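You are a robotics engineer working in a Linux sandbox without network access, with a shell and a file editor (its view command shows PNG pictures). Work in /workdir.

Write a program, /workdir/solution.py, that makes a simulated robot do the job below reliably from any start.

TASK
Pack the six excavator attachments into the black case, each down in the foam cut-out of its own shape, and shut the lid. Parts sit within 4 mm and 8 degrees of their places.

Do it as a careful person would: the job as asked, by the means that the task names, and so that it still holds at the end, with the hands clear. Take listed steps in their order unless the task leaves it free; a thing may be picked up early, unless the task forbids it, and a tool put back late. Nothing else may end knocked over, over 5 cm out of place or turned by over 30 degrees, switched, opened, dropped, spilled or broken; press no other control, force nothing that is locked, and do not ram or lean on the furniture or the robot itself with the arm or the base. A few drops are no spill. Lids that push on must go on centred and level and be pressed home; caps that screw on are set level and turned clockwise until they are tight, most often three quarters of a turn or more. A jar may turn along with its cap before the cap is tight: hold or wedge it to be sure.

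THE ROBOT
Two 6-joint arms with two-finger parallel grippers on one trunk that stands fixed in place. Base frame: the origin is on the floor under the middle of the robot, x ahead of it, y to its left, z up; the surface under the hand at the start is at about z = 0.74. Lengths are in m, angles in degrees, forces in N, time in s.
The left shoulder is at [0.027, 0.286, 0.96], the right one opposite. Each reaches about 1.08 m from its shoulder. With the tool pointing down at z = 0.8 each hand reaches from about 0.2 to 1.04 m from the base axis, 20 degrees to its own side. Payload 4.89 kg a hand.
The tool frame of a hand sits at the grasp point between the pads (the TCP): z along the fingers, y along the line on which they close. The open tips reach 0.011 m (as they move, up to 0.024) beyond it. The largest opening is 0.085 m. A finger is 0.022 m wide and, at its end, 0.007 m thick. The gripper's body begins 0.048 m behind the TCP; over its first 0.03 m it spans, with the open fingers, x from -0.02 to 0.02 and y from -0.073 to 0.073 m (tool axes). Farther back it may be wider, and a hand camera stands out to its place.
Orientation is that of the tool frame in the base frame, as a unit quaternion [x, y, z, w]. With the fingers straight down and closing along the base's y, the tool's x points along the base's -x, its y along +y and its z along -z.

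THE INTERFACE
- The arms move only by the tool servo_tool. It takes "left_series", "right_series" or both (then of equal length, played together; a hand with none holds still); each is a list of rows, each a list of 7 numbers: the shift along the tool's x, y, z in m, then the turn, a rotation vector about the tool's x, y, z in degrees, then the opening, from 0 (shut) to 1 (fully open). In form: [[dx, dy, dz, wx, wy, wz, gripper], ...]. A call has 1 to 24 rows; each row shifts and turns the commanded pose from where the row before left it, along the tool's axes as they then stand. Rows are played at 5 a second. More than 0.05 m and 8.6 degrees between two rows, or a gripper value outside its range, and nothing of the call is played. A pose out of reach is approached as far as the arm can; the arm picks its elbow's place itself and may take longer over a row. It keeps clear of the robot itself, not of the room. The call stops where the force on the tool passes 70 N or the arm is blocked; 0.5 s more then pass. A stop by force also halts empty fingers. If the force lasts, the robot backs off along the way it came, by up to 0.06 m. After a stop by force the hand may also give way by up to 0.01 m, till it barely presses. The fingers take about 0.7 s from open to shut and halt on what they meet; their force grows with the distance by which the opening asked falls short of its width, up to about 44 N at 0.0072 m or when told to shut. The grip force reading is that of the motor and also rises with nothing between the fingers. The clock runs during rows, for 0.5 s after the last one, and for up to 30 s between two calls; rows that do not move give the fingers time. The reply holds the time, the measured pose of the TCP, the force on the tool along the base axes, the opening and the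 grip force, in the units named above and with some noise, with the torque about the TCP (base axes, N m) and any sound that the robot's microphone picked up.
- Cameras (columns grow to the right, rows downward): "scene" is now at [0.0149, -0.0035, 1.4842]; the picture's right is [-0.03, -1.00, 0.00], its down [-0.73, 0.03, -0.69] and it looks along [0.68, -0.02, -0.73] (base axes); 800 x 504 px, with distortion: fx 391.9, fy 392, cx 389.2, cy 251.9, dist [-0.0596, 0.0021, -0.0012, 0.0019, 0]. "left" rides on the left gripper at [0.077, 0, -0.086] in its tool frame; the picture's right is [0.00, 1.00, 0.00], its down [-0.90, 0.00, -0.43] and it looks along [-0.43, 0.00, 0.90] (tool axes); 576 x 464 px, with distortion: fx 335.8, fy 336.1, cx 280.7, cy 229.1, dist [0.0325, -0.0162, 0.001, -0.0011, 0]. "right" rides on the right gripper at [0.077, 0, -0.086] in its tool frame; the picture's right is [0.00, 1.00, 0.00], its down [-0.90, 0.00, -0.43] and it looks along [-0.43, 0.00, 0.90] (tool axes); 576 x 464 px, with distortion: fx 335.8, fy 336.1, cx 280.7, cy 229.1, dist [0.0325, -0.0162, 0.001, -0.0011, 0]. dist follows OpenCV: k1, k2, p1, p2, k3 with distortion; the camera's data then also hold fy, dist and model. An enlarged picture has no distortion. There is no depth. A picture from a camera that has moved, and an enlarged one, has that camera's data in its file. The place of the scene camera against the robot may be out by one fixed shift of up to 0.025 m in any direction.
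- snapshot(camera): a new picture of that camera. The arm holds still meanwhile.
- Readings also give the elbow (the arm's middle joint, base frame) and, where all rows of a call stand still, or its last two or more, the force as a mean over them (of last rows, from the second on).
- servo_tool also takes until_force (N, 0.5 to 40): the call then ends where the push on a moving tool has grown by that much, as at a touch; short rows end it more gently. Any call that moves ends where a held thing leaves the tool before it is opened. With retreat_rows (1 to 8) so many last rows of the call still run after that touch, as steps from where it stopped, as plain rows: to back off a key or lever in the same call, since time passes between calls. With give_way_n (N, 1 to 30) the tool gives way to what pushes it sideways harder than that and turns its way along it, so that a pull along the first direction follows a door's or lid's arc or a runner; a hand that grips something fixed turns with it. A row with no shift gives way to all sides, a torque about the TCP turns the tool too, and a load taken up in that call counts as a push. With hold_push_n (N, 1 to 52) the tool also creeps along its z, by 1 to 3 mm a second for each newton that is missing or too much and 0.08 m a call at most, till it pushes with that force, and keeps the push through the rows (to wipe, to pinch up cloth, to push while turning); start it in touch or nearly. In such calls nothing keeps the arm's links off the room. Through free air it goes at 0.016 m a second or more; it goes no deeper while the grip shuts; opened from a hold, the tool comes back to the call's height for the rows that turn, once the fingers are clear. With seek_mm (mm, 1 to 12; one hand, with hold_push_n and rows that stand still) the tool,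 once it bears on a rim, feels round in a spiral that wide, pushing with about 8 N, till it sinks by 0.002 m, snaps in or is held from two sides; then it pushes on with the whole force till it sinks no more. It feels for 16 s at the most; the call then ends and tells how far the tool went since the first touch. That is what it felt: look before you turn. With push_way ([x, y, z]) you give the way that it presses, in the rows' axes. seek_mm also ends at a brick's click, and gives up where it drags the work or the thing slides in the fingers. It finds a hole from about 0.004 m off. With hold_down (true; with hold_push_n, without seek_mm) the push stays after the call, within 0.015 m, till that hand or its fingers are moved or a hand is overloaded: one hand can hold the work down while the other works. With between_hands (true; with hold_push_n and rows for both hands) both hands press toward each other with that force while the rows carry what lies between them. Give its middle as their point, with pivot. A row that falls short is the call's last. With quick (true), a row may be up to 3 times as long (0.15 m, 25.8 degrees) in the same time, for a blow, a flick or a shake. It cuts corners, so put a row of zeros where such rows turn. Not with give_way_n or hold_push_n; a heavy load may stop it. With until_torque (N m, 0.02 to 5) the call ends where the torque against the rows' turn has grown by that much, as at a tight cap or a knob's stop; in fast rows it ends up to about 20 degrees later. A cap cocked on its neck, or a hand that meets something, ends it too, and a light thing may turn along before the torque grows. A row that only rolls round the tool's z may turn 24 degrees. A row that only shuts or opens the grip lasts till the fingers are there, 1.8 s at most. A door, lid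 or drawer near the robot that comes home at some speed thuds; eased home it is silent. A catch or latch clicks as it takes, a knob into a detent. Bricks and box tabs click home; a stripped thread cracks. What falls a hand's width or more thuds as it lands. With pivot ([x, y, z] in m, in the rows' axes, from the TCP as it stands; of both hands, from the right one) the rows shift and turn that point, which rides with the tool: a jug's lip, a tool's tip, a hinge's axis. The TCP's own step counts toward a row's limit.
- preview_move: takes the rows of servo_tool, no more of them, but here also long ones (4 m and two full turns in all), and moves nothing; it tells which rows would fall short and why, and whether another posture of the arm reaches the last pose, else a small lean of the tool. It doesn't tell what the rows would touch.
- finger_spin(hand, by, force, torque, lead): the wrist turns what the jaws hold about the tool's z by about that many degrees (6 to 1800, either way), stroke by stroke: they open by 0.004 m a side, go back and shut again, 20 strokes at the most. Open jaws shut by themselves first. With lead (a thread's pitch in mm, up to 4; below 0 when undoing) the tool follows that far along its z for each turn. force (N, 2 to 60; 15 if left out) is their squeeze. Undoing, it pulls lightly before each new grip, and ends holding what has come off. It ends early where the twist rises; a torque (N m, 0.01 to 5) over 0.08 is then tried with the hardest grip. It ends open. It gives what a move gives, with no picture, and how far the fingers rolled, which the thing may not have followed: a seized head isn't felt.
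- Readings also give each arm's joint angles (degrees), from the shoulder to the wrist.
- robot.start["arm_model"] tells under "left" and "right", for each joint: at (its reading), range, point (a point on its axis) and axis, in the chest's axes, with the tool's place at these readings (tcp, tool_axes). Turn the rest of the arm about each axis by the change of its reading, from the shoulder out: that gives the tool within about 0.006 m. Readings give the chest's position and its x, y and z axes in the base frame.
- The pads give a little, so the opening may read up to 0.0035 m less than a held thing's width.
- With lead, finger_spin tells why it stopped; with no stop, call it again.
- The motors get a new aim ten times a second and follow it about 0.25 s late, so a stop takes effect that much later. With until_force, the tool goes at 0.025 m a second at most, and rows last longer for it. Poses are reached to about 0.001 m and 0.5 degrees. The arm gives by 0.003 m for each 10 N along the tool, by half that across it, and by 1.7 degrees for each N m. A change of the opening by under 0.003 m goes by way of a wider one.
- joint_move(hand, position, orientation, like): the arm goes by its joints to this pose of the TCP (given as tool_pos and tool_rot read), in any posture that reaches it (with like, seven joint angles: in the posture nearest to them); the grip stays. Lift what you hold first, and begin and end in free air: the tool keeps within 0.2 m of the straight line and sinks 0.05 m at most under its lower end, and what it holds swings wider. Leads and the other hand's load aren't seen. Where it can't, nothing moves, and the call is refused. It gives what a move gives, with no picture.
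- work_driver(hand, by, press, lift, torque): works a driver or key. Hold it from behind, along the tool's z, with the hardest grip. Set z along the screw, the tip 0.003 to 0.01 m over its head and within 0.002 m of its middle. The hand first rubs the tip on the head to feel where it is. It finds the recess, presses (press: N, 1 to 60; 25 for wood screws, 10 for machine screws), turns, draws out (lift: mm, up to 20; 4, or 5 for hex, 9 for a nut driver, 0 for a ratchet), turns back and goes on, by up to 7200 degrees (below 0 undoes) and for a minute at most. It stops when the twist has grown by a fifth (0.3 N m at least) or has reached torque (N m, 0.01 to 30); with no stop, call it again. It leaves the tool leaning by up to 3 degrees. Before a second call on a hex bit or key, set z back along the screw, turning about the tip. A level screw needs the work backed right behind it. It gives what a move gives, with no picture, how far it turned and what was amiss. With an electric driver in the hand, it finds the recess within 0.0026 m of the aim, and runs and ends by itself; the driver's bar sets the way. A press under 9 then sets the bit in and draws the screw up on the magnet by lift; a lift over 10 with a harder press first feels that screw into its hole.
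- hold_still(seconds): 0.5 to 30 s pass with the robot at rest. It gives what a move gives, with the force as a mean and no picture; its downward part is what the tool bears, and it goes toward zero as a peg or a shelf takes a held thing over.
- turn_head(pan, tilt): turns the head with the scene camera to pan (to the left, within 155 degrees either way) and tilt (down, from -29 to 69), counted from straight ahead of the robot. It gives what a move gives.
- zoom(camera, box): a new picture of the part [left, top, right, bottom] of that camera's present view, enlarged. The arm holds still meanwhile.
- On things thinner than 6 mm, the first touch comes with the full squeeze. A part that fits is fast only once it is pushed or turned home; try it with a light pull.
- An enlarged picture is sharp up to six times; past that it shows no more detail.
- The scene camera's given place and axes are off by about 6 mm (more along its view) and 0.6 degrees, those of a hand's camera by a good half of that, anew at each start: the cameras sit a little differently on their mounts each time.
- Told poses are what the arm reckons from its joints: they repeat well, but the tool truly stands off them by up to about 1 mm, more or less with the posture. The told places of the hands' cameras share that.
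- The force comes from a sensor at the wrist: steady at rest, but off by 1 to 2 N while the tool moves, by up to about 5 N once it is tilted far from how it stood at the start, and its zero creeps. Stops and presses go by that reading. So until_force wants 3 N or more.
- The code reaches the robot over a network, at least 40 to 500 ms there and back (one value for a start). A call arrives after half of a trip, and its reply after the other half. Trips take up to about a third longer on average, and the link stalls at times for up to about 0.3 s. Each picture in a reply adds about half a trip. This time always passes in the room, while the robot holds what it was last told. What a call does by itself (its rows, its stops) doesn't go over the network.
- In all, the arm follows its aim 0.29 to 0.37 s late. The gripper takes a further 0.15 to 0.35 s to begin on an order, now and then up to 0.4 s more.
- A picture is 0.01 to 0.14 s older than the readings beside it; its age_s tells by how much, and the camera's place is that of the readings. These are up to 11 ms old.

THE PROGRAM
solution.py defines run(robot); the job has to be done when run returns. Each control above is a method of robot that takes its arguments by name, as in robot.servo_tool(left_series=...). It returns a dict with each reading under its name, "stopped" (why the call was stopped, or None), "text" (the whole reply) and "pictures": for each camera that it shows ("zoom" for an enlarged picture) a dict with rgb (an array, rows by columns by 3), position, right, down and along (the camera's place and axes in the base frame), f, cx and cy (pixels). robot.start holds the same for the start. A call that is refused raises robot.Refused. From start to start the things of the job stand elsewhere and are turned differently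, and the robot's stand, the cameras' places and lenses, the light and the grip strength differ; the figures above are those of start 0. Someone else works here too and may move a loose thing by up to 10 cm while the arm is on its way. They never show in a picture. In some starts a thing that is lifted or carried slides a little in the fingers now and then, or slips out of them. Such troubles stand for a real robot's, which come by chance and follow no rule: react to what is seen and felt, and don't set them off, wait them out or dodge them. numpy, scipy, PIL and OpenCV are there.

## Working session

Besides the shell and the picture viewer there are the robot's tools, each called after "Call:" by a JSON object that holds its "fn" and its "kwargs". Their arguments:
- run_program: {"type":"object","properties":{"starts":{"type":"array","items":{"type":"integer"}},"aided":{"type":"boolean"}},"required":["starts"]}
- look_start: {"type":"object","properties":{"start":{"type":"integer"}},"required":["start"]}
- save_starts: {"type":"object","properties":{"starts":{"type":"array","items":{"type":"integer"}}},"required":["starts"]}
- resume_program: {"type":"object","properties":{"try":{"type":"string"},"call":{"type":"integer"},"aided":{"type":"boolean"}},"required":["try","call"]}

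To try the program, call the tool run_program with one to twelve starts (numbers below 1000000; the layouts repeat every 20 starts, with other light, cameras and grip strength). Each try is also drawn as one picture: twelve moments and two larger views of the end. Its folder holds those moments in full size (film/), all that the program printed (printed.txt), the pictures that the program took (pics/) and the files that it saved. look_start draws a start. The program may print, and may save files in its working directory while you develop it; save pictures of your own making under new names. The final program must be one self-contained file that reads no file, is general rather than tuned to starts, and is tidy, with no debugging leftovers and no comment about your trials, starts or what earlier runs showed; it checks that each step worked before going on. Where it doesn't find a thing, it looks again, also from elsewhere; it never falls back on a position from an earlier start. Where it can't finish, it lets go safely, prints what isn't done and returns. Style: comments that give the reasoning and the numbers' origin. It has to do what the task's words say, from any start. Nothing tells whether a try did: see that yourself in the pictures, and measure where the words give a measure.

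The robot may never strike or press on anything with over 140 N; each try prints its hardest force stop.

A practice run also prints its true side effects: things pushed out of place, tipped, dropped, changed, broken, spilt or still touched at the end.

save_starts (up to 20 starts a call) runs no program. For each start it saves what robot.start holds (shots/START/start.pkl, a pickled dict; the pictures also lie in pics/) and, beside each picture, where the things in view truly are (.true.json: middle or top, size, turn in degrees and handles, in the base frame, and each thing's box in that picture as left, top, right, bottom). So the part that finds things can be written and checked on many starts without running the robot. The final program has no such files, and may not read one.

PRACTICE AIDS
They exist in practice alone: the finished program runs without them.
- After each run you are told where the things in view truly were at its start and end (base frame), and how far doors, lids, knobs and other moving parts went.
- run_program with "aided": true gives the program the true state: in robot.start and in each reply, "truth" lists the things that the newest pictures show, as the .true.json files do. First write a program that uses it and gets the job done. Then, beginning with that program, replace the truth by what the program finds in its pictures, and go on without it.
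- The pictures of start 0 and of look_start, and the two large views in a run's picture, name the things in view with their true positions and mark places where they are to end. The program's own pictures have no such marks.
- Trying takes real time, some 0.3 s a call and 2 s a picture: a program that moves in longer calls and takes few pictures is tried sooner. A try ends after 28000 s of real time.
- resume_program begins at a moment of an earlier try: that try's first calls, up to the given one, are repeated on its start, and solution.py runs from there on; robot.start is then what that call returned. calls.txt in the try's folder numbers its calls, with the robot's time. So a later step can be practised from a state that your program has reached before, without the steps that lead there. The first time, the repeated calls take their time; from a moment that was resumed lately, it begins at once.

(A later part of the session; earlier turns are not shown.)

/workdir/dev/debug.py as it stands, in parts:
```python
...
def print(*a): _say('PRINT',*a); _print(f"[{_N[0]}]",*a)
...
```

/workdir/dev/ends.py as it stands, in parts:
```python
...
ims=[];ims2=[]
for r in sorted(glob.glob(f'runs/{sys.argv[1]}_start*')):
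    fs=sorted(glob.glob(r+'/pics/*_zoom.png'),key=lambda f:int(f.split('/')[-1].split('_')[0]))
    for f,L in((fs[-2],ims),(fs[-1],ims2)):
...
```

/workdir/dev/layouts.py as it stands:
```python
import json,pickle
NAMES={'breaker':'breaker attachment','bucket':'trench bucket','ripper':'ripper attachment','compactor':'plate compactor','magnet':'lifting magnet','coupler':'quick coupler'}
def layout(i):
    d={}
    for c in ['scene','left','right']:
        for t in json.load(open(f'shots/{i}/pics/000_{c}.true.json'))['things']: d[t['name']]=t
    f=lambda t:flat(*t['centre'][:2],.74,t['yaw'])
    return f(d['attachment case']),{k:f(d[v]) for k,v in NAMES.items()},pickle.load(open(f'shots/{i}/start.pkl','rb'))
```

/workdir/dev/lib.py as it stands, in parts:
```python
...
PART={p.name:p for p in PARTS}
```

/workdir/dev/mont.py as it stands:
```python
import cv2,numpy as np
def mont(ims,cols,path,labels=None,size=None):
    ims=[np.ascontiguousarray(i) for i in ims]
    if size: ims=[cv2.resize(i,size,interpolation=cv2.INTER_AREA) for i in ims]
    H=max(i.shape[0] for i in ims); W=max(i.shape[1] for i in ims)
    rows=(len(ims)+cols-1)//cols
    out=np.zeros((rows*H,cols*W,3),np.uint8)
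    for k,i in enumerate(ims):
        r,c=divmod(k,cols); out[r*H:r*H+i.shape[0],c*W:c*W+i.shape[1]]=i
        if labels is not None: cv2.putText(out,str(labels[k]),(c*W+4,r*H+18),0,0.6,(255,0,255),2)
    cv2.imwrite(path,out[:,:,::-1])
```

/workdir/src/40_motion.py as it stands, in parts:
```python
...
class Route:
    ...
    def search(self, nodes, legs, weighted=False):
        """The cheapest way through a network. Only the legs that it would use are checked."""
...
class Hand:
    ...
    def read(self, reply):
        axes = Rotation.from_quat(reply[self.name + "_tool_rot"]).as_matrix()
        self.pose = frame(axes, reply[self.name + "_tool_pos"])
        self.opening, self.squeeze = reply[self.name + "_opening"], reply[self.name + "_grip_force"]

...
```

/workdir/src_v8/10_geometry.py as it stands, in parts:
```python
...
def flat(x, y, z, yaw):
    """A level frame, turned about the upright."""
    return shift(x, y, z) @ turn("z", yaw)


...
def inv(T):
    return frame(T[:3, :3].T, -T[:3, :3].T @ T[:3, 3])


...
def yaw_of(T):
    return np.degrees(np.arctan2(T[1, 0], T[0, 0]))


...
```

View /workdir/tmp/m.png

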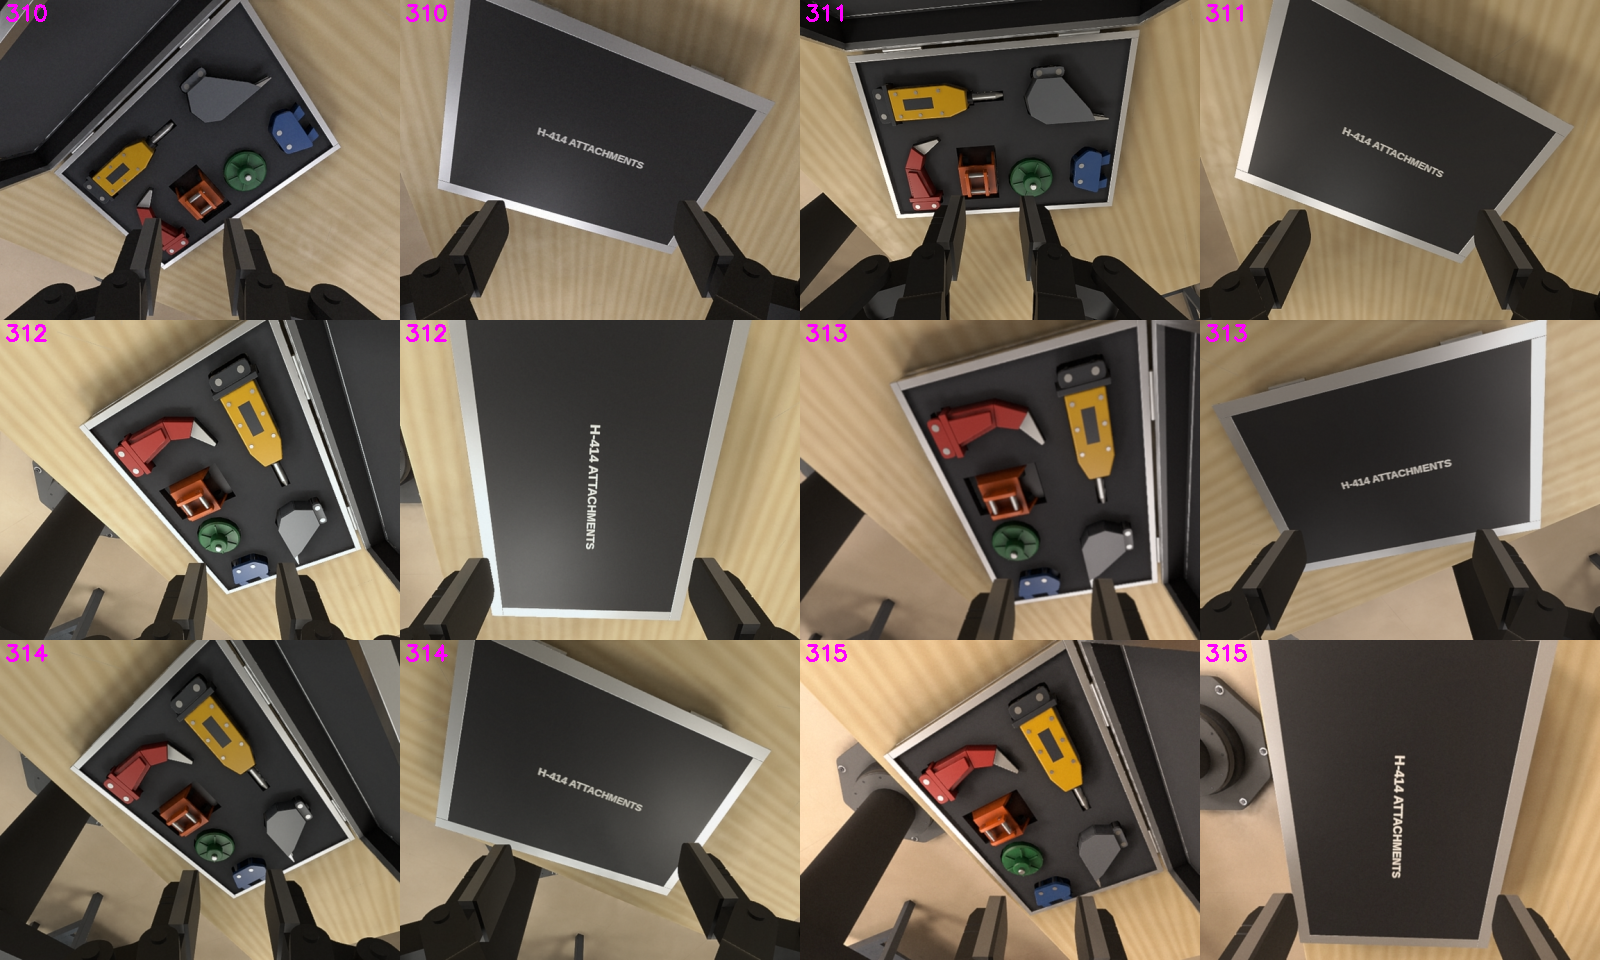

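Call:
{"fn": "run_program", "kwargs": {"starts": [317,318,320,321,322,327,336,339,341,347,356,359]}}

```text
start 317: the program ran to its end; ended at 375 s after 143 calls; force stops 0; side effects: none; picture: runs/031_start317/film.png
truly, at the start (base frame, m): attachment case middle [0.698, 0.05, 0.756], turned -103.0 degrees; breaker attachment middle [0.643, 0.36, 0.756], turned -175.0 degrees; trench bucket middle [0.773, -0.186, 0.757], turned -147.0 degrees; ripper attachment middle [0.609, -0.266, 0.756], turned -145.0 degrees; plate compactor middle [0.78, -0.335, 0.763], turned 167.0 degrees; lifting magnet middle [0.627, 0.28, 0.762], turned -105.0 degrees; quick coupler middle [0.61, 0.449, 0.756], turned -80.0 degrees; attachment case lid middle [0.85, 0.016, 0.874], turned to 100.0 degrees (shut 0.0, open 100.0); blue elbow middle [0.615, 0.664, 0.766], turned -90.0 degrees; cross screwdriver middle [0.81, 0.664, 0.841], turned -90.0 degrees
truly, at the end (base frame, m): attachment case middle [0.698, 0.05, 0.756], turned -103.0 degrees; breaker attachment middle [0.763, 0.096, 0.768], turned -103.0 degrees; lifting magnet middle [0.637, 0.022, 0.774], turned -117.0 degrees; quick coupler middle [0.628, -0.052, 0.768], turned -13.0 degrees; blue elbow middle [0.615, 0.664, 0.766], turned -90.0 degrees
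truly, parts that move: attachment case lid turns from 0 (shut) to 100 (open) degrees: 100 at the start, -0 to 100 on the way, -0 at the end; way bar (green end pushed in: it drives in; red: o slides from -5 (shut) to 5 (open) mm: 5 at the start, 5 to 5 on the way, 5 at the end
All six parts are packed and the lid is shut.

start 318: the program ran to its end; ended at 526 s after 181 calls; force stops 0; side effects: none; picture: runs/031_start318/film.png
truly, at the start (base frame, m): attachment case middle [0.642, -0.082, 0.756], turned -7.0 degrees; breaker attachment middle [0.711, 0.181, 0.756], turned -160.0 degrees; trench bucket middle [0.659, -0.334, 0.757], turned 54.0 degrees; ripper attachment middle [0.518, -0.272, 0.756], turned -162.0 degrees; plate compactor middle [0.516, -0.456, 0.763], turned -105.0 degrees; lifting magnet middle [0.543, 0.132, 0.762], turned -66.0 degrees; quick coupler middle [0.571, 0.257, 0.756], turned 26.0 degrees; attachment case lid middle [0.663, 0.072, 0.874], turned to 100.0 degrees (shut 0.0, open 100.0); cross screwdriver middle [0.71, 0.514, 0.841], turned -90.0 degrees; blue elbow middle [0.515, 0.514, 0.766], turned -90.0 degrees
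truly, at the end (base frame, m): attachment case middle [0.642, -0.082, 0.756], turned -7.0 degrees; breaker attachment middle [0.59, -0.023, 0.768], turned -8.0 degrees; lifting magnet middle [0.674, -0.142, 0.774], turned -161.0 degrees; quick coupler middle [0.749, -0.143, 0.768], turned 83.0 degrees; electric cross screwdriver middle [0.709, 0.598, 0.899], turned -90.0 degrees; relief valve middle [0.52, 0.556, 0.767], turned -90.0 degrees; pressure gauge middle [0.52, 0.602, 0.766], turned -90.0 degrees; blue elbow middle [0.515, 0.514, 0.766], turned -90.0 degrees; red elbow middle [0.515, 0.646, 0.766], turned -90.0 degrees; cross screwdriver middle [0.71, 0.514, 0.841], turned -90.0 degrees; fitting block middle [0.52, 0.58, 0.751], turned -90.0 degrees; way bar (green end pushed in: it drives in; red: o middle [0.704, 0.598, 0.848], slid to 0.005 (shut -0.005, open 0.005); screw block middle [0.6, 0.61, 0.749], turned -90.0 degrees
truly, parts that move: attachment case lid turns from 0 (shut) to 100 (open) degrees: 100 at the start, -0 to 100 on the way, -0 at the end; way bar (green end pushed in: it drives in; red: o slides from -5 (shut) to 5 (open) mm: 5 at the start, 5 to 5 on the way, 5 at the end; electric cross screwdriver shaft turns from 0 (shut) to 360 (open) degrees: 0 at the start, 0 to 0 on the way, 0 at the end
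Setback: the magnet slipped out
All six parts are packed and the lid is shut.

start 320: the program ran to its end; ended at 515 s after 180 calls; force stops 0; side effects: none; picture: runs/031_start320/film.png
truly, at the start (base frame, m): attachment case middle [0.805, -0.057, 0.756], turned 0.0 degrees; breaker attachment middle [0.778, 0.246, 0.756], turned 75.0 degrees; trench bucket middle [0.8, -0.25, 0.757], turned 126.0 degrees; ripper attachment middle [0.56, -0.097, 0.756], turned 175.0 degrees; plate compactor middle [0.654, -0.376, 0.763], turned 134.0 degrees; lifting magnet middle [0.679, 0.134, 0.762], turned 49.0 degrees; quick coupler middle [0.562, 0.281, 0.756], turned 0.0 degrees; attachment case lid middle [0.805, 0.098, 0.874], turned to 100.0 degrees (shut 0.0, open 100.0)
truly, at the end (base frame, m): attachment case middle [0.805, -0.057, 0.756], turned 0.0 degrees; breaker attachment middle [0.745, -0.005, 0.768], turned 0.0 degrees; trench bucket middle [0.885, -0.009, 0.769], turned 0.0 degrees; ripper attachment middle [0.71, -0.096, 0.768], turned 89.0 degrees; lifting magnet middle [0.846, -0.113, 0.774], turned 112.0 degrees; quick coupler middle [0.918, -0.104, 0.768], turned 90.0 degrees; blue elbow middle [0.565, 0.614, 0.766], turned -90.0 degrees; relief valve middle [0.57, 0.656, 0.767], turned -90.0 degrees; pressure gauge middle [0.57, 0.702, 0.766], turned -90.0 degrees; electric cross screwdriver middle [0.759, 0.698, 0.899], turned -90.0 degrees; fitting block middle [0.57, 0.68, 0.751], turned -90.0 degrees; cross screwdriver middle [0.76, 0.614, 0.841], turned -90.0 degrees; red elbow middle [0.565, 0.746, 0.766], turned -90.0 degrees
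truly, parts that move: attachment case lid turns from 0 (shut) to 100 (open) degrees: 100 at the start, -0 to 100 on the way, -0 at the end
Setback: the breaker slipped out
All six parts are packed and the lid is shut.

start 321: the program ran to its end; ended at 627 s after 218 calls; force stops 0; side effects: none; picture: runs/031_start321/film.png
truly, at the start (base frame, m): attachment case middle [0.825, -0.111, 0.756], turned 72.0 degrees; breaker attachment middle [0.844, 0.172, 0.756], turned -138.0 degrees; trench bucket middle [0.795, -0.383, 0.757], turned 121.0 degrees; ripper attachment middle [0.633, -0.405, 0.756], turned 12.0 degrees; plate compactor middle [0.916, -0.471, 0.763], turned -34.0 degrees; lifting magnet middle [0.615, 0.055, 0.762], turned -145.0 degrees; quick coupler middle [0.688, 0.158, 0.756], turned 82.0 degrees; attachment case lid middle [0.677, -0.065, 0.874], turned to 100.0 degrees (shut 0.0, open 100.0); cross screwdriver middle [0.81, 0.514, 0.841], turned -90.0 degrees
truly, at the end (base frame, m): attachment case middle [0.825, -0.111, 0.756], turned 72.0 degrees; breaker attachment middle [0.757, -0.153, 0.768], turned 73.0 degrees; lifting magnet middle [0.89, -0.089, 0.774], turned -130.0 degrees; quick coupler middle [0.904, -0.016, 0.768], turned 163.0 degrees; relief valve middle [0.62, 0.556, 0.767], turned -90.0 degrees; pressure gauge middle [0.62, 0.602, 0.766], turned -90.0 degrees; blue elbow middle [0.615, 0.514, 0.766], turned -90.0 degrees; red elbow middle [0.615, 0.646, 0.766], turned -90.0 degrees; fitting block middle [0.62, 0.58, 0.751], turned -90.0 degrees
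truly, parts that move: attachment case lid turns from 0 (shut) to 100 (open) degrees: 100 at the start, -0 to 100 on the way, -0 at the end; way bar (green end pushed in: it drives in; red: o slides from -5 (shut) to 5 (open) mm: 5 at the start, 5 to 5 on the way, 5 at the end
Setback: no hand has room to take the breaker to its place
Setback: no hand has room to take the breaker to its place
Setback: the magnet slipped out
Setback: the breaker slipped out
All six parts are packed and the lid is shut.

start 322: the program ran to its end; ended at 545 s after 179 calls; force stops 0; side effects: none; picture: runs/031_start322/film.png
truly, at the start (base frame, m): attachment case middle [0.761, -0.056, 0.756], turned 171.0 degrees; breaker attachment middle [0.594, 0.173, 0.756], turned -63.0 degrees; trench bucket middle [0.766, -0.291, 0.757], turned -126.0 degrees; ripper attachment middle [0.552, -0.269, 0.756], turned -163.0 degrees; plate compactor middle [0.638, -0.402, 0.763], turned 35.0 degrees; lifting magnet middle [0.532, 0.331, 0.762], turned 0.0 degrees; quick coupler middle [0.716, 0.197, 0.756], turned 134.0 degrees; attachment case lid middle [0.737, -0.21, 0.874], turned to 100.0 degrees (shut 0.0, open 100.0)
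truly, at the end (base frame, m): attachment case middle [0.761, -0.056, 0.756], turned 171.0 degrees; breaker attachment middle [0.813, -0.117, 0.768], turned 171.0 degrees; ripper attachment middle [0.861, -0.031, 0.768], turned -99.0 degrees; lifting magnet middle [0.731, 0.004, 0.774], turned -8.0 degrees; quick coupler middle [0.656, 0.008, 0.768], turned -99.0 degrees; blue elbow middle [0.565, 0.564, 0.766], turned -90.0 degrees; relief valve middle [0.57, 0.606, 0.767], turned -90.0 degrees; pressure gauge middle [0.57, 0.652, 0.766], turned -90.0 degrees; electric cross screwdriver middle [0.759, 0.648, 0.899], turned -90.0 degrees; red elbow middle [0.565, 0.696, 0.766], turned -90.0 degrees; fitting block middle [0.57, 0.63, 0.751], turned -90.0 degrees; cross screwdriver middle [0.76, 0.564, 0.841], turned -90.0 degrees
truly, parts that move: attachment case lid turns from 0 (shut) to 100 (open) degrees: 100 at the start, -0 to 100 on the way, -0 at the end; way bar (green end pushed in: it drives in; red: o slides from -5 (shut) to 5 (open) mm: 5 at the start, 5 to 5 on the way, 5 at the end
All six parts are packed and the lid is shut.

start 327: the program ran to its end; ended at 479 s after 176 calls; force stops 0; side effects: none; picture: runs/031_start327/film.png
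truly, at the start (base frame, m): attachment case middle [0.729, -0.063, 0.756], turned -175.0 degrees; breaker attachment middle [0.742, 0.222, 0.756], turned -107.0 degrees; trench bucket middle [0.732, -0.279, 0.757], turned 174.0 degrees; ripper attachment middle [0.557, -0.262, 0.756], turned -92.0 degrees; plate compactor middle [0.615, -0.431, 0.763], turned 70.0 degrees; lifting magnet middle [0.571, 0.172, 0.762], turned 94.0 degrees; quick coupler middle [0.559, 0.347, 0.756], turned -162.0 degrees; attachment case lid middle [0.741, -0.218, 0.874], turned to 100.0 degrees (shut 0.0, open 100.0); cross screwdriver middle [0.76, 0.564, 0.841], turned -90.0 degrees; blue elbow middle [0.565, 0.564, 0.766], turned -90.0 degrees; relief valve middle [0.57, 0.606, 0.767], turned -90.0 degrees; electric cross screwdriver middle [0.759, 0.648, 0.899], turned -90.0 degrees
truly, at the end (base frame, m): attachment case middle [0.729, -0.063, 0.756], turned -175.0 degrees; breaker attachment middle [0.793, -0.11, 0.768], turned -175.0 degrees; lifting magnet middle [0.685, -0.011, 0.774], turned 69.0 degrees; quick coupler middle [0.612, -0.026, 0.768], turned -85.0 degrees; blue elbow middle [0.565, 0.564, 0.766], turned -90.0 degrees; relief valve middle [0.57, 0.606, 0.767], turned -90.0 degrees; pressure gauge middle [0.57, 0.652, 0.766], turned -90.0 degrees; electric cross screwdriver middle [0.759, 0.648, 0.899], turned -90.0 degrees; red elbow middle [0.565, 0.696, 0.766], turned -90.0 degrees; fitting block middle [0.57, 0.63, 0.751], turned -90.0 degrees; cross screwdriver middle [0.76, 0.564, 0.841], turned -90.0 degrees
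truly, parts that move: attachment case lid turns from 0 (shut) to 100 (open) degrees: 100 at the start, -0 to 100 on the way, -0 at the end; way bar (green end pushed in: it drives in; red: o slides from -5 (shut) to 5 (open) mm: 5 at the start, 5 to 5 on the way, 5 at the end; electric cross screwdriver shaft turns from 0 (shut) to 360 (open) degrees: 0 at the start, 0 to 0 on the way, 0 at the end
All six parts are packed and the lid is shut.

start 336: the program ran to its end; ended at 449 s after 173 calls; force stops 0; side effects: none; picture: runs/031_start336/film.png
truly, at the start (base frame, m): attachment case middle [0.698, -0.05, 0.756], turned -90.0 degrees; breaker attachment middle [0.933, 0.125, 0.756], turned 37.0 degrees; trench bucket middle [0.825, -0.274, 0.757], turned -98.0 degrees; ripper attachment middle [0.617, -0.312, 0.756], turned -83.0 degrees; plate compactor middle [0.676, -0.425, 0.763], turned 52.0 degrees; lifting magnet middle [0.756, 0.168, 0.762], turned 46.0 degrees; quick coupler middle [0.654, 0.424, 0.756], turned -135.0 degrees; attachment case lid middle [0.854, -0.05, 0.874], turned to 100.0 degrees (shut 0.0, open 100.0)
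truly, at the end (base frame, m): attachment case middle [0.698, -0.05, 0.756], turned -90.0 degrees; breaker attachment middle [0.751, 0.01, 0.768], turned -90.0 degrees; trench bucket middle [0.747, -0.131, 0.769], turned -90.0 degrees; lifting magnet middle [0.643, -0.09, 0.774], turned 13.0 degrees; quick coupler middle [0.651, -0.164, 0.768], turned 0.0 degrees; blue elbow middle [0.615, 0.564, 0.766], turned -90.0 degrees; relief valve middle [0.62, 0.606, 0.767], turned -90.0 degrees; pressure gauge middle [0.62, 0.652, 0.766], turned -90.0 degrees
truly, parts that move: attachment case lid turns from 0 (shut) to 100 (open) degrees: 100 at the start, -0 to 100 on the way, -0 at the end; way bar (green end pushed in: it drives in; red: o slides from -5 (shut) to 5 (open) mm: 5 at the start, 5 to 5 on the way, 5 at the end
Setback: the coupler slipped out
All six parts are packed and the lid is shut.

start 339: the program ran to its end; ended at 411 s after 150 calls; force stops 0; side effects: none; picture: runs/031_start339/film.png
truly, at the start (base frame, m): attachment case middle [0.639, 0.0, 0.756], turned 16.0 degrees; breaker attachment middle [0.579, 0.236, 0.756], turned -38.0 degrees; trench bucket middle [0.66, -0.251, 0.757], turned 85.0 degrees; ripper attachment middle [0.478, -0.266, 0.756], turned 154.0 degrees; plate compactor middle [0.514, -0.366, 0.763], turned 103.0 degrees; lifting magnet middle [0.451, 0.218, 0.762], turned -167.0 degrees; quick coupler middle [0.454, 0.309, 0.756], turned -162.0 degrees; attachment case lid middle [0.597, 0.15, 0.874], turned to 100.0 degrees (shut 0.0, open 100.0)
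truly, at the end (base frame, m): attachment case middle [0.639, 0.0, 0.756], turned 16.0 degrees; breaker attachment middle [0.568, 0.034, 0.768], turned 16.0 degrees; lifting magnet middle [0.692, -0.043, 0.774], turned -90.0 degrees; quick coupler middle [0.761, -0.014, 0.768], turned 106.0 degrees; electric cross screwdriver middle [0.659, 0.698, 0.899], turned -90.0 degrees; cross screwdriver middle [0.66, 0.614, 0.841], turned -90.0 degrees; blue elbow middle [0.465, 0.614, 0.766], turned -90.0 degrees; relief valve middle [0.47, 0.656, 0.767], turned -90.0 degrees; pressure gauge middle [0.47, 0.702, 0.766], turned -90.0 degrees; way bar (green end pushed in: it drives in; red: o middle [0.654, 0.698, 0.848], slid to 0.005 (shut -0.005, open 0.005); fitting block middle [0.47, 0.68, 0.751], turned -90.0 degrees; red elbow middle [0.465, 0.746, 0.766], turned -90.0 degrees; screw block middle [0.55, 0.71, 0.749], turned -90.0 degrees
truly, parts that move: attachment case lid turns from 0 (shut) to 100 (open) degrees: 100 at the start, -0 to 100 on the way, -0 at the end; way bar (green end pushed in: it drives in; red: o slides from -5 (shut) to 5 (open) mm: 5 at the start, 5 to 5 on the way, 5 at the end
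All six parts are packed and the lid is shut.

start 341: the program ran to its end; ended at 558 s after 183 calls; force stops 0; side effects: none; picture: runs/031_start341/film.png
truly, at the start (base frame, m): attachment case middle [0.825, -0.111, 0.756], turned 72.0 degrees; breaker attachment middle [0.844, 0.172, 0.756], turned -138.0 degrees; trench bucket middle [0.795, -0.383, 0.757], turned 121.0 degrees; ripper attachment middle [0.633, -0.405, 0.756], turned 12.0 degrees; plate compactor middle [0.916, -0.471, 0.763], turned -34.0 degrees; lifting magnet middle [0.615, 0.055, 0.762], turned -145.0 degrees; quick coupler middle [0.688, 0.158, 0.756], turned 82.0 degrees; attachment case lid middle [0.677, -0.065, 0.874], turned to 100.0 degrees (shut 0.0, open 100.0)
truly, at the end (base frame, m): attachment case middle [0.825, -0.111, 0.756], turned 72.0 degrees; breaker attachment middle [0.758, -0.152, 0.768], turned 73.0 degrees; lifting magnet middle [0.89, -0.089, 0.774], turned -129.0 degrees; quick coupler middle [0.905, -0.016, 0.768], turned 163.0 degrees; relief valve middle [0.62, 0.556, 0.767], turned -90.0 degrees; pressure gauge middle [0.62, 0.602, 0.766], turned -90.0 degrees; blue elbow middle [0.615, 0.514, 0.766], turned -90.0 degrees; red elbow middle [0.615, 0.646, 0.766], turned -90.0 degrees; fitting block middle [0.62, 0.58, 0.751], turned -90.0 degrees
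truly, parts that move: attachment case lid turns from 0 (shut) to 100 (open) degrees: 100 at the start, -0 to 100 on the way, -0 at the end; way bar (green end pushed in: it drives in; red: o slides from -5 (shut) to 5 (open) mm: 5 at the start, 5 to 5 on the way, 5 at the end; electric cross screwdriver shaft turns from 0 (shut) to 360 (open) degrees: 0 at the start, 0 to 0 on the way, 0 at the end
All six parts are packed and the lid is shut.

start 347: the program ran to its end; ended at 556 s after 204 calls; force stops 0; side effects: none; picture: runs/031_start347/film.png
truly, at the start (base frame, m): attachment case middle [0.729, -0.063, 0.756], turned -175.0 degrees; breaker attachment middle [0.743, 0.222, 0.756], turned -107.0 degrees; trench bucket middle [0.732, -0.279, 0.757], turned 174.0 degrees; ripper attachment middle [0.556, -0.262, 0.756], turned -92.0 degrees; plate compactor middle [0.615, -0.431, 0.763], turned 70.0 degrees; lifting magnet middle [0.571, 0.172, 0.762], turned 94.0 degrees; quick coupler middle [0.559, 0.347, 0.756], turned -162.0 degrees; attachment case lid middle [0.741, -0.218, 0.874], turned to 100.0 degrees (shut 0.0, open 100.0)
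truly, at the end (base frame, m): attachment case middle [0.729, -0.063, 0.756], turned -175.0 degrees; breaker attachment middle [0.793, -0.11, 0.768], turned -176.0 degrees; ripper attachment middle [0.821, -0.016, 0.768], turned -85.0 degrees; lifting magnet middle [0.685, -0.012, 0.774], turned 72.0 degrees; quick coupler middle [0.612, -0.026, 0.768], turned -86.0 degrees; blue elbow middle [0.565, 0.564, 0.766], turned -90.0 degrees; relief valve middle [0.57, 0.606, 0.767], turned -90.0 degrees; pressure gauge middle [0.57, 0.652, 0.766], turned -90.0 degrees; electric cross screwdriver middle [0.759, 0.648, 0.899], turned -90.0 degrees; red elbow middle [0.565, 0.696, 0.766], turned -90.0 degrees; fitting block middle [0.57, 0.63, 0.751], turned -90.0 degrees; cross screwdriver middle [0.76, 0.564, 0.841], turned -90.0 degrees
truly, parts that move: attachment case lid turns from 0 (shut) to 100 (open) degrees: 100 at the start, -0 to 100 on the way, -0 at the end; way bar (green end pushed in: it drives in; red: o slides from -5 (shut) to 5 (open) mm: 5 at the start, 5 to 5 on the way, 5 at the end
Setback: the coupler slipped out
Setback: the coupler slipped out
All six parts are packed and the lid is shut.

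start 356: the program ran to its end; ended at 527 s after 180 calls; force stops 0; side effects: none; picture: runs/031_start356/film.png
truly, at the start (base frame, m): attachment case middle [0.698, -0.05, 0.756], turned -90.0 degrees; breaker attachment middle [0.933, 0.125, 0.756], turned 37.0 degrees; trench bucket middle [0.825, -0.274, 0.757], turned -98.0 degrees; ripper attachment middle [0.617, -0.312, 0.756], turned -83.0 degrees; plate compactor middle [0.676, -0.425, 0.763], turned 52.0 degrees; lifting magnet middle [0.756, 0.168, 0.762], turned 46.0 degrees; quick coupler middle [0.654, 0.424, 0.756], turned -135.0 degrees; attachment case lid middle [0.854, -0.05, 0.874], turned to 100.0 degrees (shut 0.0, open 100.0)
truly, at the end (base frame, m): attachment case middle [0.698, -0.05, 0.756], turned -90.0 degrees; breaker attachment middle [0.75, 0.011, 0.768], turned -90.0 degrees; trench bucket middle [0.747, -0.131, 0.769], turned -90.0 degrees; lifting magnet middle [0.643, -0.09, 0.774], turned 19.0 degrees; quick coupler middle [0.651, -0.165, 0.768], turned 0.0 degrees; blue elbow middle [0.615, 0.564, 0.766], turned -90.0 degrees; relief valve middle [0.62, 0.606, 0.767], turned -90.0 degrees; pressure gauge middle [0.62, 0.652, 0.766], turned -90.0 degrees; red elbow middle [0.615, 0.696, 0.766], turned -90.0 degrees
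truly, parts that move: attachment case lid turns from 0 (shut) to 100 (open) degrees: 100 at the start, -0 to 100 on the way, -0 at the end; electric cross screwdriver shaft turns from 0 (shut) to 360 (open) degrees: 0 at the start, 0 to 0 on the way, 0 at the end; way bar (green end pushed in: it drives in; red: o slides from -5 (shut) to 5 (open) mm: 5 at the start, 5 to 5 on the way, 5 at the end
Setback: the coupler slipped out
All six parts are packed and the lid is shut.

start 359: the program ran to its end; ended at 405 s after 151 calls; force stops 0; side effects: none; picture: runs/031_start359/film.png
truly, at the start (base frame, m): attachment case middle [0.639, 0.0, 0.756], turned 16.0 degrees; breaker attachment middle [0.579, 0.236, 0.756], turned -38.0 degrees; trench bucket middle [0.66, -0.251, 0.757], turned 85.0 degrees; ripper attachment middle [0.478, -0.266, 0.756], turned 154.0 degrees; plate compactor middle [0.514, -0.366, 0.763], turned 103.0 degrees; lifting magnet middle [0.451, 0.218, 0.762], turned -167.0 degrees; quick coupler middle [0.454, 0.309, 0.756], turned -162.0 degrees; attachment case lid middle [0.597, 0.15, 0.874], turned to 100.0 degrees (shut 0.0, open 100.0); cross screwdriver middle [0.66, 0.614, 0.841], turned -90.0 degrees
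truly, at the end (base frame, m): attachment case middle [0.639, 0.0, 0.756], turned 16.0 degrees; breaker attachment middle [0.567, 0.033, 0.768], turned 16.0 degrees; lifting magnet middle [0.693, -0.042, 0.774], turned -92.0 degrees; quick coupler middle [0.761, -0.014, 0.768], turned 106.0 degrees; electric cross screwdriver middle [0.659, 0.698, 0.899], turned -90.0 degrees; cross screwdriver middle [0.66, 0.614, 0.841], turned -90.0 degrees; blue elbow middle [0.465, 0.614, 0.766], turned -90.0 degrees; relief valve middle [0.47, 0.656, 0.767], turned -90.0 degrees; way bar (green end pushed in: it drives in; red: o middle [0.654, 0.698, 0.848], slid to 0.005 (shut -0.005, open 0.005); pressure gauge middle [0.47, 0.702, 0.766], turned -90.0 degrees; fitting block middle [0.47, 0.68, 0.751], turned -90.0 degrees; red elbow middle [0.465, 0.746, 0.766], turned -90.0 degrees; screw block middle [0.55, 0.71, 0.749], turned -90.0 degrees; electric cross screwdriver shaft middle [0.66, 0.698, 0.795], turned to 0.0 degrees (shut 0.0, open 360.0)
truly, parts that move: attachment case lid turns from 0 (shut) to 100 (open) degrees: 100 at the start, -0 to 100 on the way, -0 at the end; way bar (green end pushed in: it drives in; red: o slides from -5 (shut) to 5 (open) mm: 5 at the start, 5 to 5 on the way, 5 at the end; electric cross screwdriver shaft turns from 0 (shut) to 360 (open) degrees: 0 at the start, 0 to 0 on the way, 0 at the end
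All six parts are packed and the lid is shut.
```

```bash
cd /workdir; cat > dev/ends2.py <<'E'
import cv2,numpy as np,glob,sys
ims=[]
for r in sorted(glob.glob(f'runs/{sys.argv[1]}_start*')):
    fs=sorted(glob.glob(r+'/pics/*_zoom.png'),key=lambda f:int(f.split('/')[-1].split('_')[0]))
    im=cv2.imread(fs[-2]); s=min(380/im.shape[1],305/im.shape[0]); im=cv2.resize(im,None,fx=s,fy=s,interpolation=cv2.INTER_AREA)
    c=np.zeros((305,380,3),np.uint8); c[:im.shape[0],:im.shape[1]]=im[:305,:380]; cv2.putText(c,r.split('start')[1],(5,20),0,0.7,(255,0,255),2); ims.append(c)
while len(ims)%4: ims.append(ims[0]*0)
cv2.imwrite('tmp/m.png',np.vstack([np.hstack(ims[i:i+4]) for i in range(0,len(ims),4)]))
E
python3 dev/ends2.py 031; grep -c "slipped" runs/029_*/printed.txt runs/030_*/printed.txt runs/031_*/printed.txt | grep -v ":0"; cat runs/029_*/printed.txt runs/030_*/printed.txt runs/031_*/printed.txt | sort | uniq -c
```

```text
runs/029_start305/printed.txt:1
runs/030_start310/printed.txt:2
runs/030_start313/printed.txt:1
runs/031_start318/printed.txt:1
runs/031_start320/printed.txt:1
runs/031_start321/printed.txt:2
runs/031_start336/printed.txt:1
runs/031_start347/printed.txt:2
runs/031_start356/printed.txt:1
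     24 All six parts are packed and the lid is shut.
      2 Setback: no hand has room to take the breaker to its place
      3 Setback: the breaker slipped out
      1 Setback: the compactor slipped out
      6 Setback: the coupler slipped out
      2 Setback: the magnet slipped out
```

View /workdir/tmp/m.png

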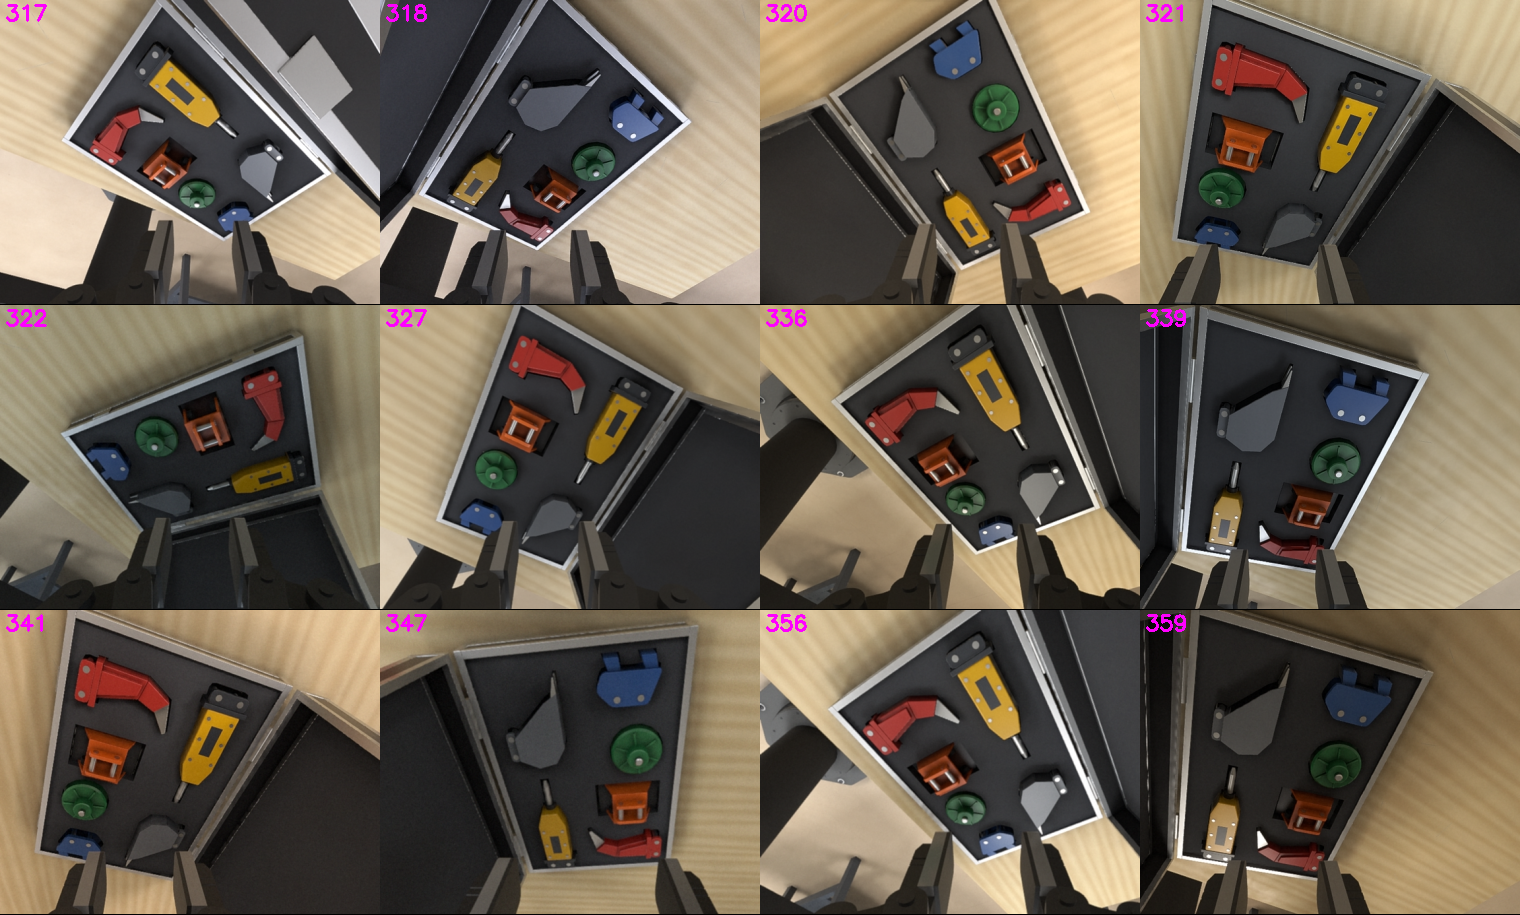

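```bash
cd /workdir && for d in runs/0{15,17,18,21,22,23,24,27}_*; do cat $d/printed.txt; done | grep -o "the [a-z]* slipped out" | sort | uniq -c; python3 - <<'E'
import glob,re,collections
# which coupler grip was used, and whether it was lost
n=collections.Counter()
for f in sorted(glob.glob('runs/*/trace.txt')):
    if int(f.split('/')[1][:3])<15: continue
    last=None
    for l in open(f):
        m=re.search(r"CHOOSE (\w+) \('(\w+)', (\S+),",l)
        if m: last=(m.group(1),m.group(3))
        if 'INSERTED' in l and last: n[last,'in']+=1
        if 'PRINT' in l and 'slipped out' in l and last: n[last,'slip']+=1
for k in sorted({k[0] for k in n}):
    if 'T' not in k[1]: print(k,n[k,'in'],n[k,'slip'])
E
python3 - <<'E'
exec(open('/workdir/dev/lib.py').read())
T={317:((.698,.05,-103),dict(breaker=(.763,.096,-103),magnet=(.637,.022,0),coupler=(.628,-.052,-13))),
318:((.642,-.082,-7),dict(breaker=(.59,-.023,-8),magnet=(.674,-.142,0),coupler=(.749,-.143,83))),
320:((.805,-.057,0),dict(breaker=(.745,-.005,0),bucket=(.885,-.009,0),ripper=(.71,-.096,89),magnet=(.846,-.113,0),coupler=(.918,-.104,90))),
321:((.825,-.111,72),dict(breaker=(.757,-.153,73),magnet=(.89,-.089,0),coupler=(.904,-.016,163))),
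322:((.761,-.056,171),dict(breaker=(.813,-.117,171),ripper=(.861,-.031,-99),magnet=(.731,.004,0),coupler=(.656,.008,-99))),
327:((.729,-.063,-175),dict(breaker=(.793,-.11,-175),magnet=(.685,-.011,0),coupler=(.612,-.026,-85))),
336:((.698,-.05,-90),dict(breaker=(.751,.01,-90),bucket=(.747,-.131,-90),magnet=(.643,-.09,0),coupler=(.651,-.164,0))),
339:((.639,0,16),dict(breaker=(.568,.034,16),magnet=(.692,-.043,0),coupler=(.761,-.014,106))),
341:((.825,-.111,72),dict(breaker=(.758,-.152,73),magnet=(.89,-.089,0),coupler=(.905,-.016,163))),
347:((.729,-.063,-175),dict(breaker=(.793,-.11,-176),ripper=(.821,-.016,-85),magnet=(.685,-.012,0),coupler=(.612,-.026,-86))),
356:((.698,-.05,-90),dict(breaker=(.75,.011,-90),bucket=(.747,-.131,-90),magnet=(.643,-.09,0),coupler=(.651,-.165,0))),
359:((.639,0,16),dict(breaker=(.567,.033,16),magnet=(.693,-.042,0),coupler=(.761,-.014,106))),
310:((.767,.104,-20),dict(compactor=(.727,.072,70)))}
w=defaultdict(lambda:[0,0])
for s,(c,ps) in T.items():
    for n,p in ps.items():
        E=inv(flat(*c[:2],0,c[2])@PART[n].seat)@flat(*p[:2],0,p[2])
        w[n]=[max(w[n][0],round(np.hypot(*E[:2,3])*1000,1)),max(w[n][1],0 if n=='magnet' else round(abs(yaw_of(E))))]
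print({k:[float(x) for x in v] for k,v in w.items()})
E
```

```text
     11 the breaker slipped out
      9 the bucket slipped out
      8 the compactor slipped out
      3 the coupler slipped out
      6 the magnet slipped out
      8 the ripper slipped out
('breaker', '0') 28 4
('breaker', '1') 2 1
('breaker', '2') 7 5
('bucket', '0') 32 6
('bucket', '1') 4 3
('compactor', '0') 32 8
('compactor', '1') 4 0
('coupler', '0') 37 4
('magnet', '0') 38 5
('ripper', '0') 31 7
('ripper', '1') 6 1
{'breaker': [1.2, 1.0], 'magnet': [2.1, 0.0], 'coupler': [1.9, 1.0], 'bucket': [1.3, 0.0], 'ripper': [1.6, 1.0], 'compactor': [1.3, 0.0]}
```

```bash
cd /workdir && cmp solution.py runs/031_start359/solution.py && cmp solution.py runs/029_start303/solution.py && echo "same as tried"; grep -n -i -E "open\(|pickle|truth|aided|debug|TODO|np\.load|imread|imwrite|time\.sleep|earlier run|start [0-9]" solution.py; grep -n "print(" solution.py; python3 -m py_compile solution.py && wc -l solution.py
```

```text
same as tried
1910:                print("Setback:", setback)
1982:            print("Setback:", setback)
1992:        print("All six parts are packed and the lid is shut.")
1994:        print("Not done:", *(f"the {part.name} is not packed;" for part in PARTS if part.name not in job.packed),
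1995 solution.py
```

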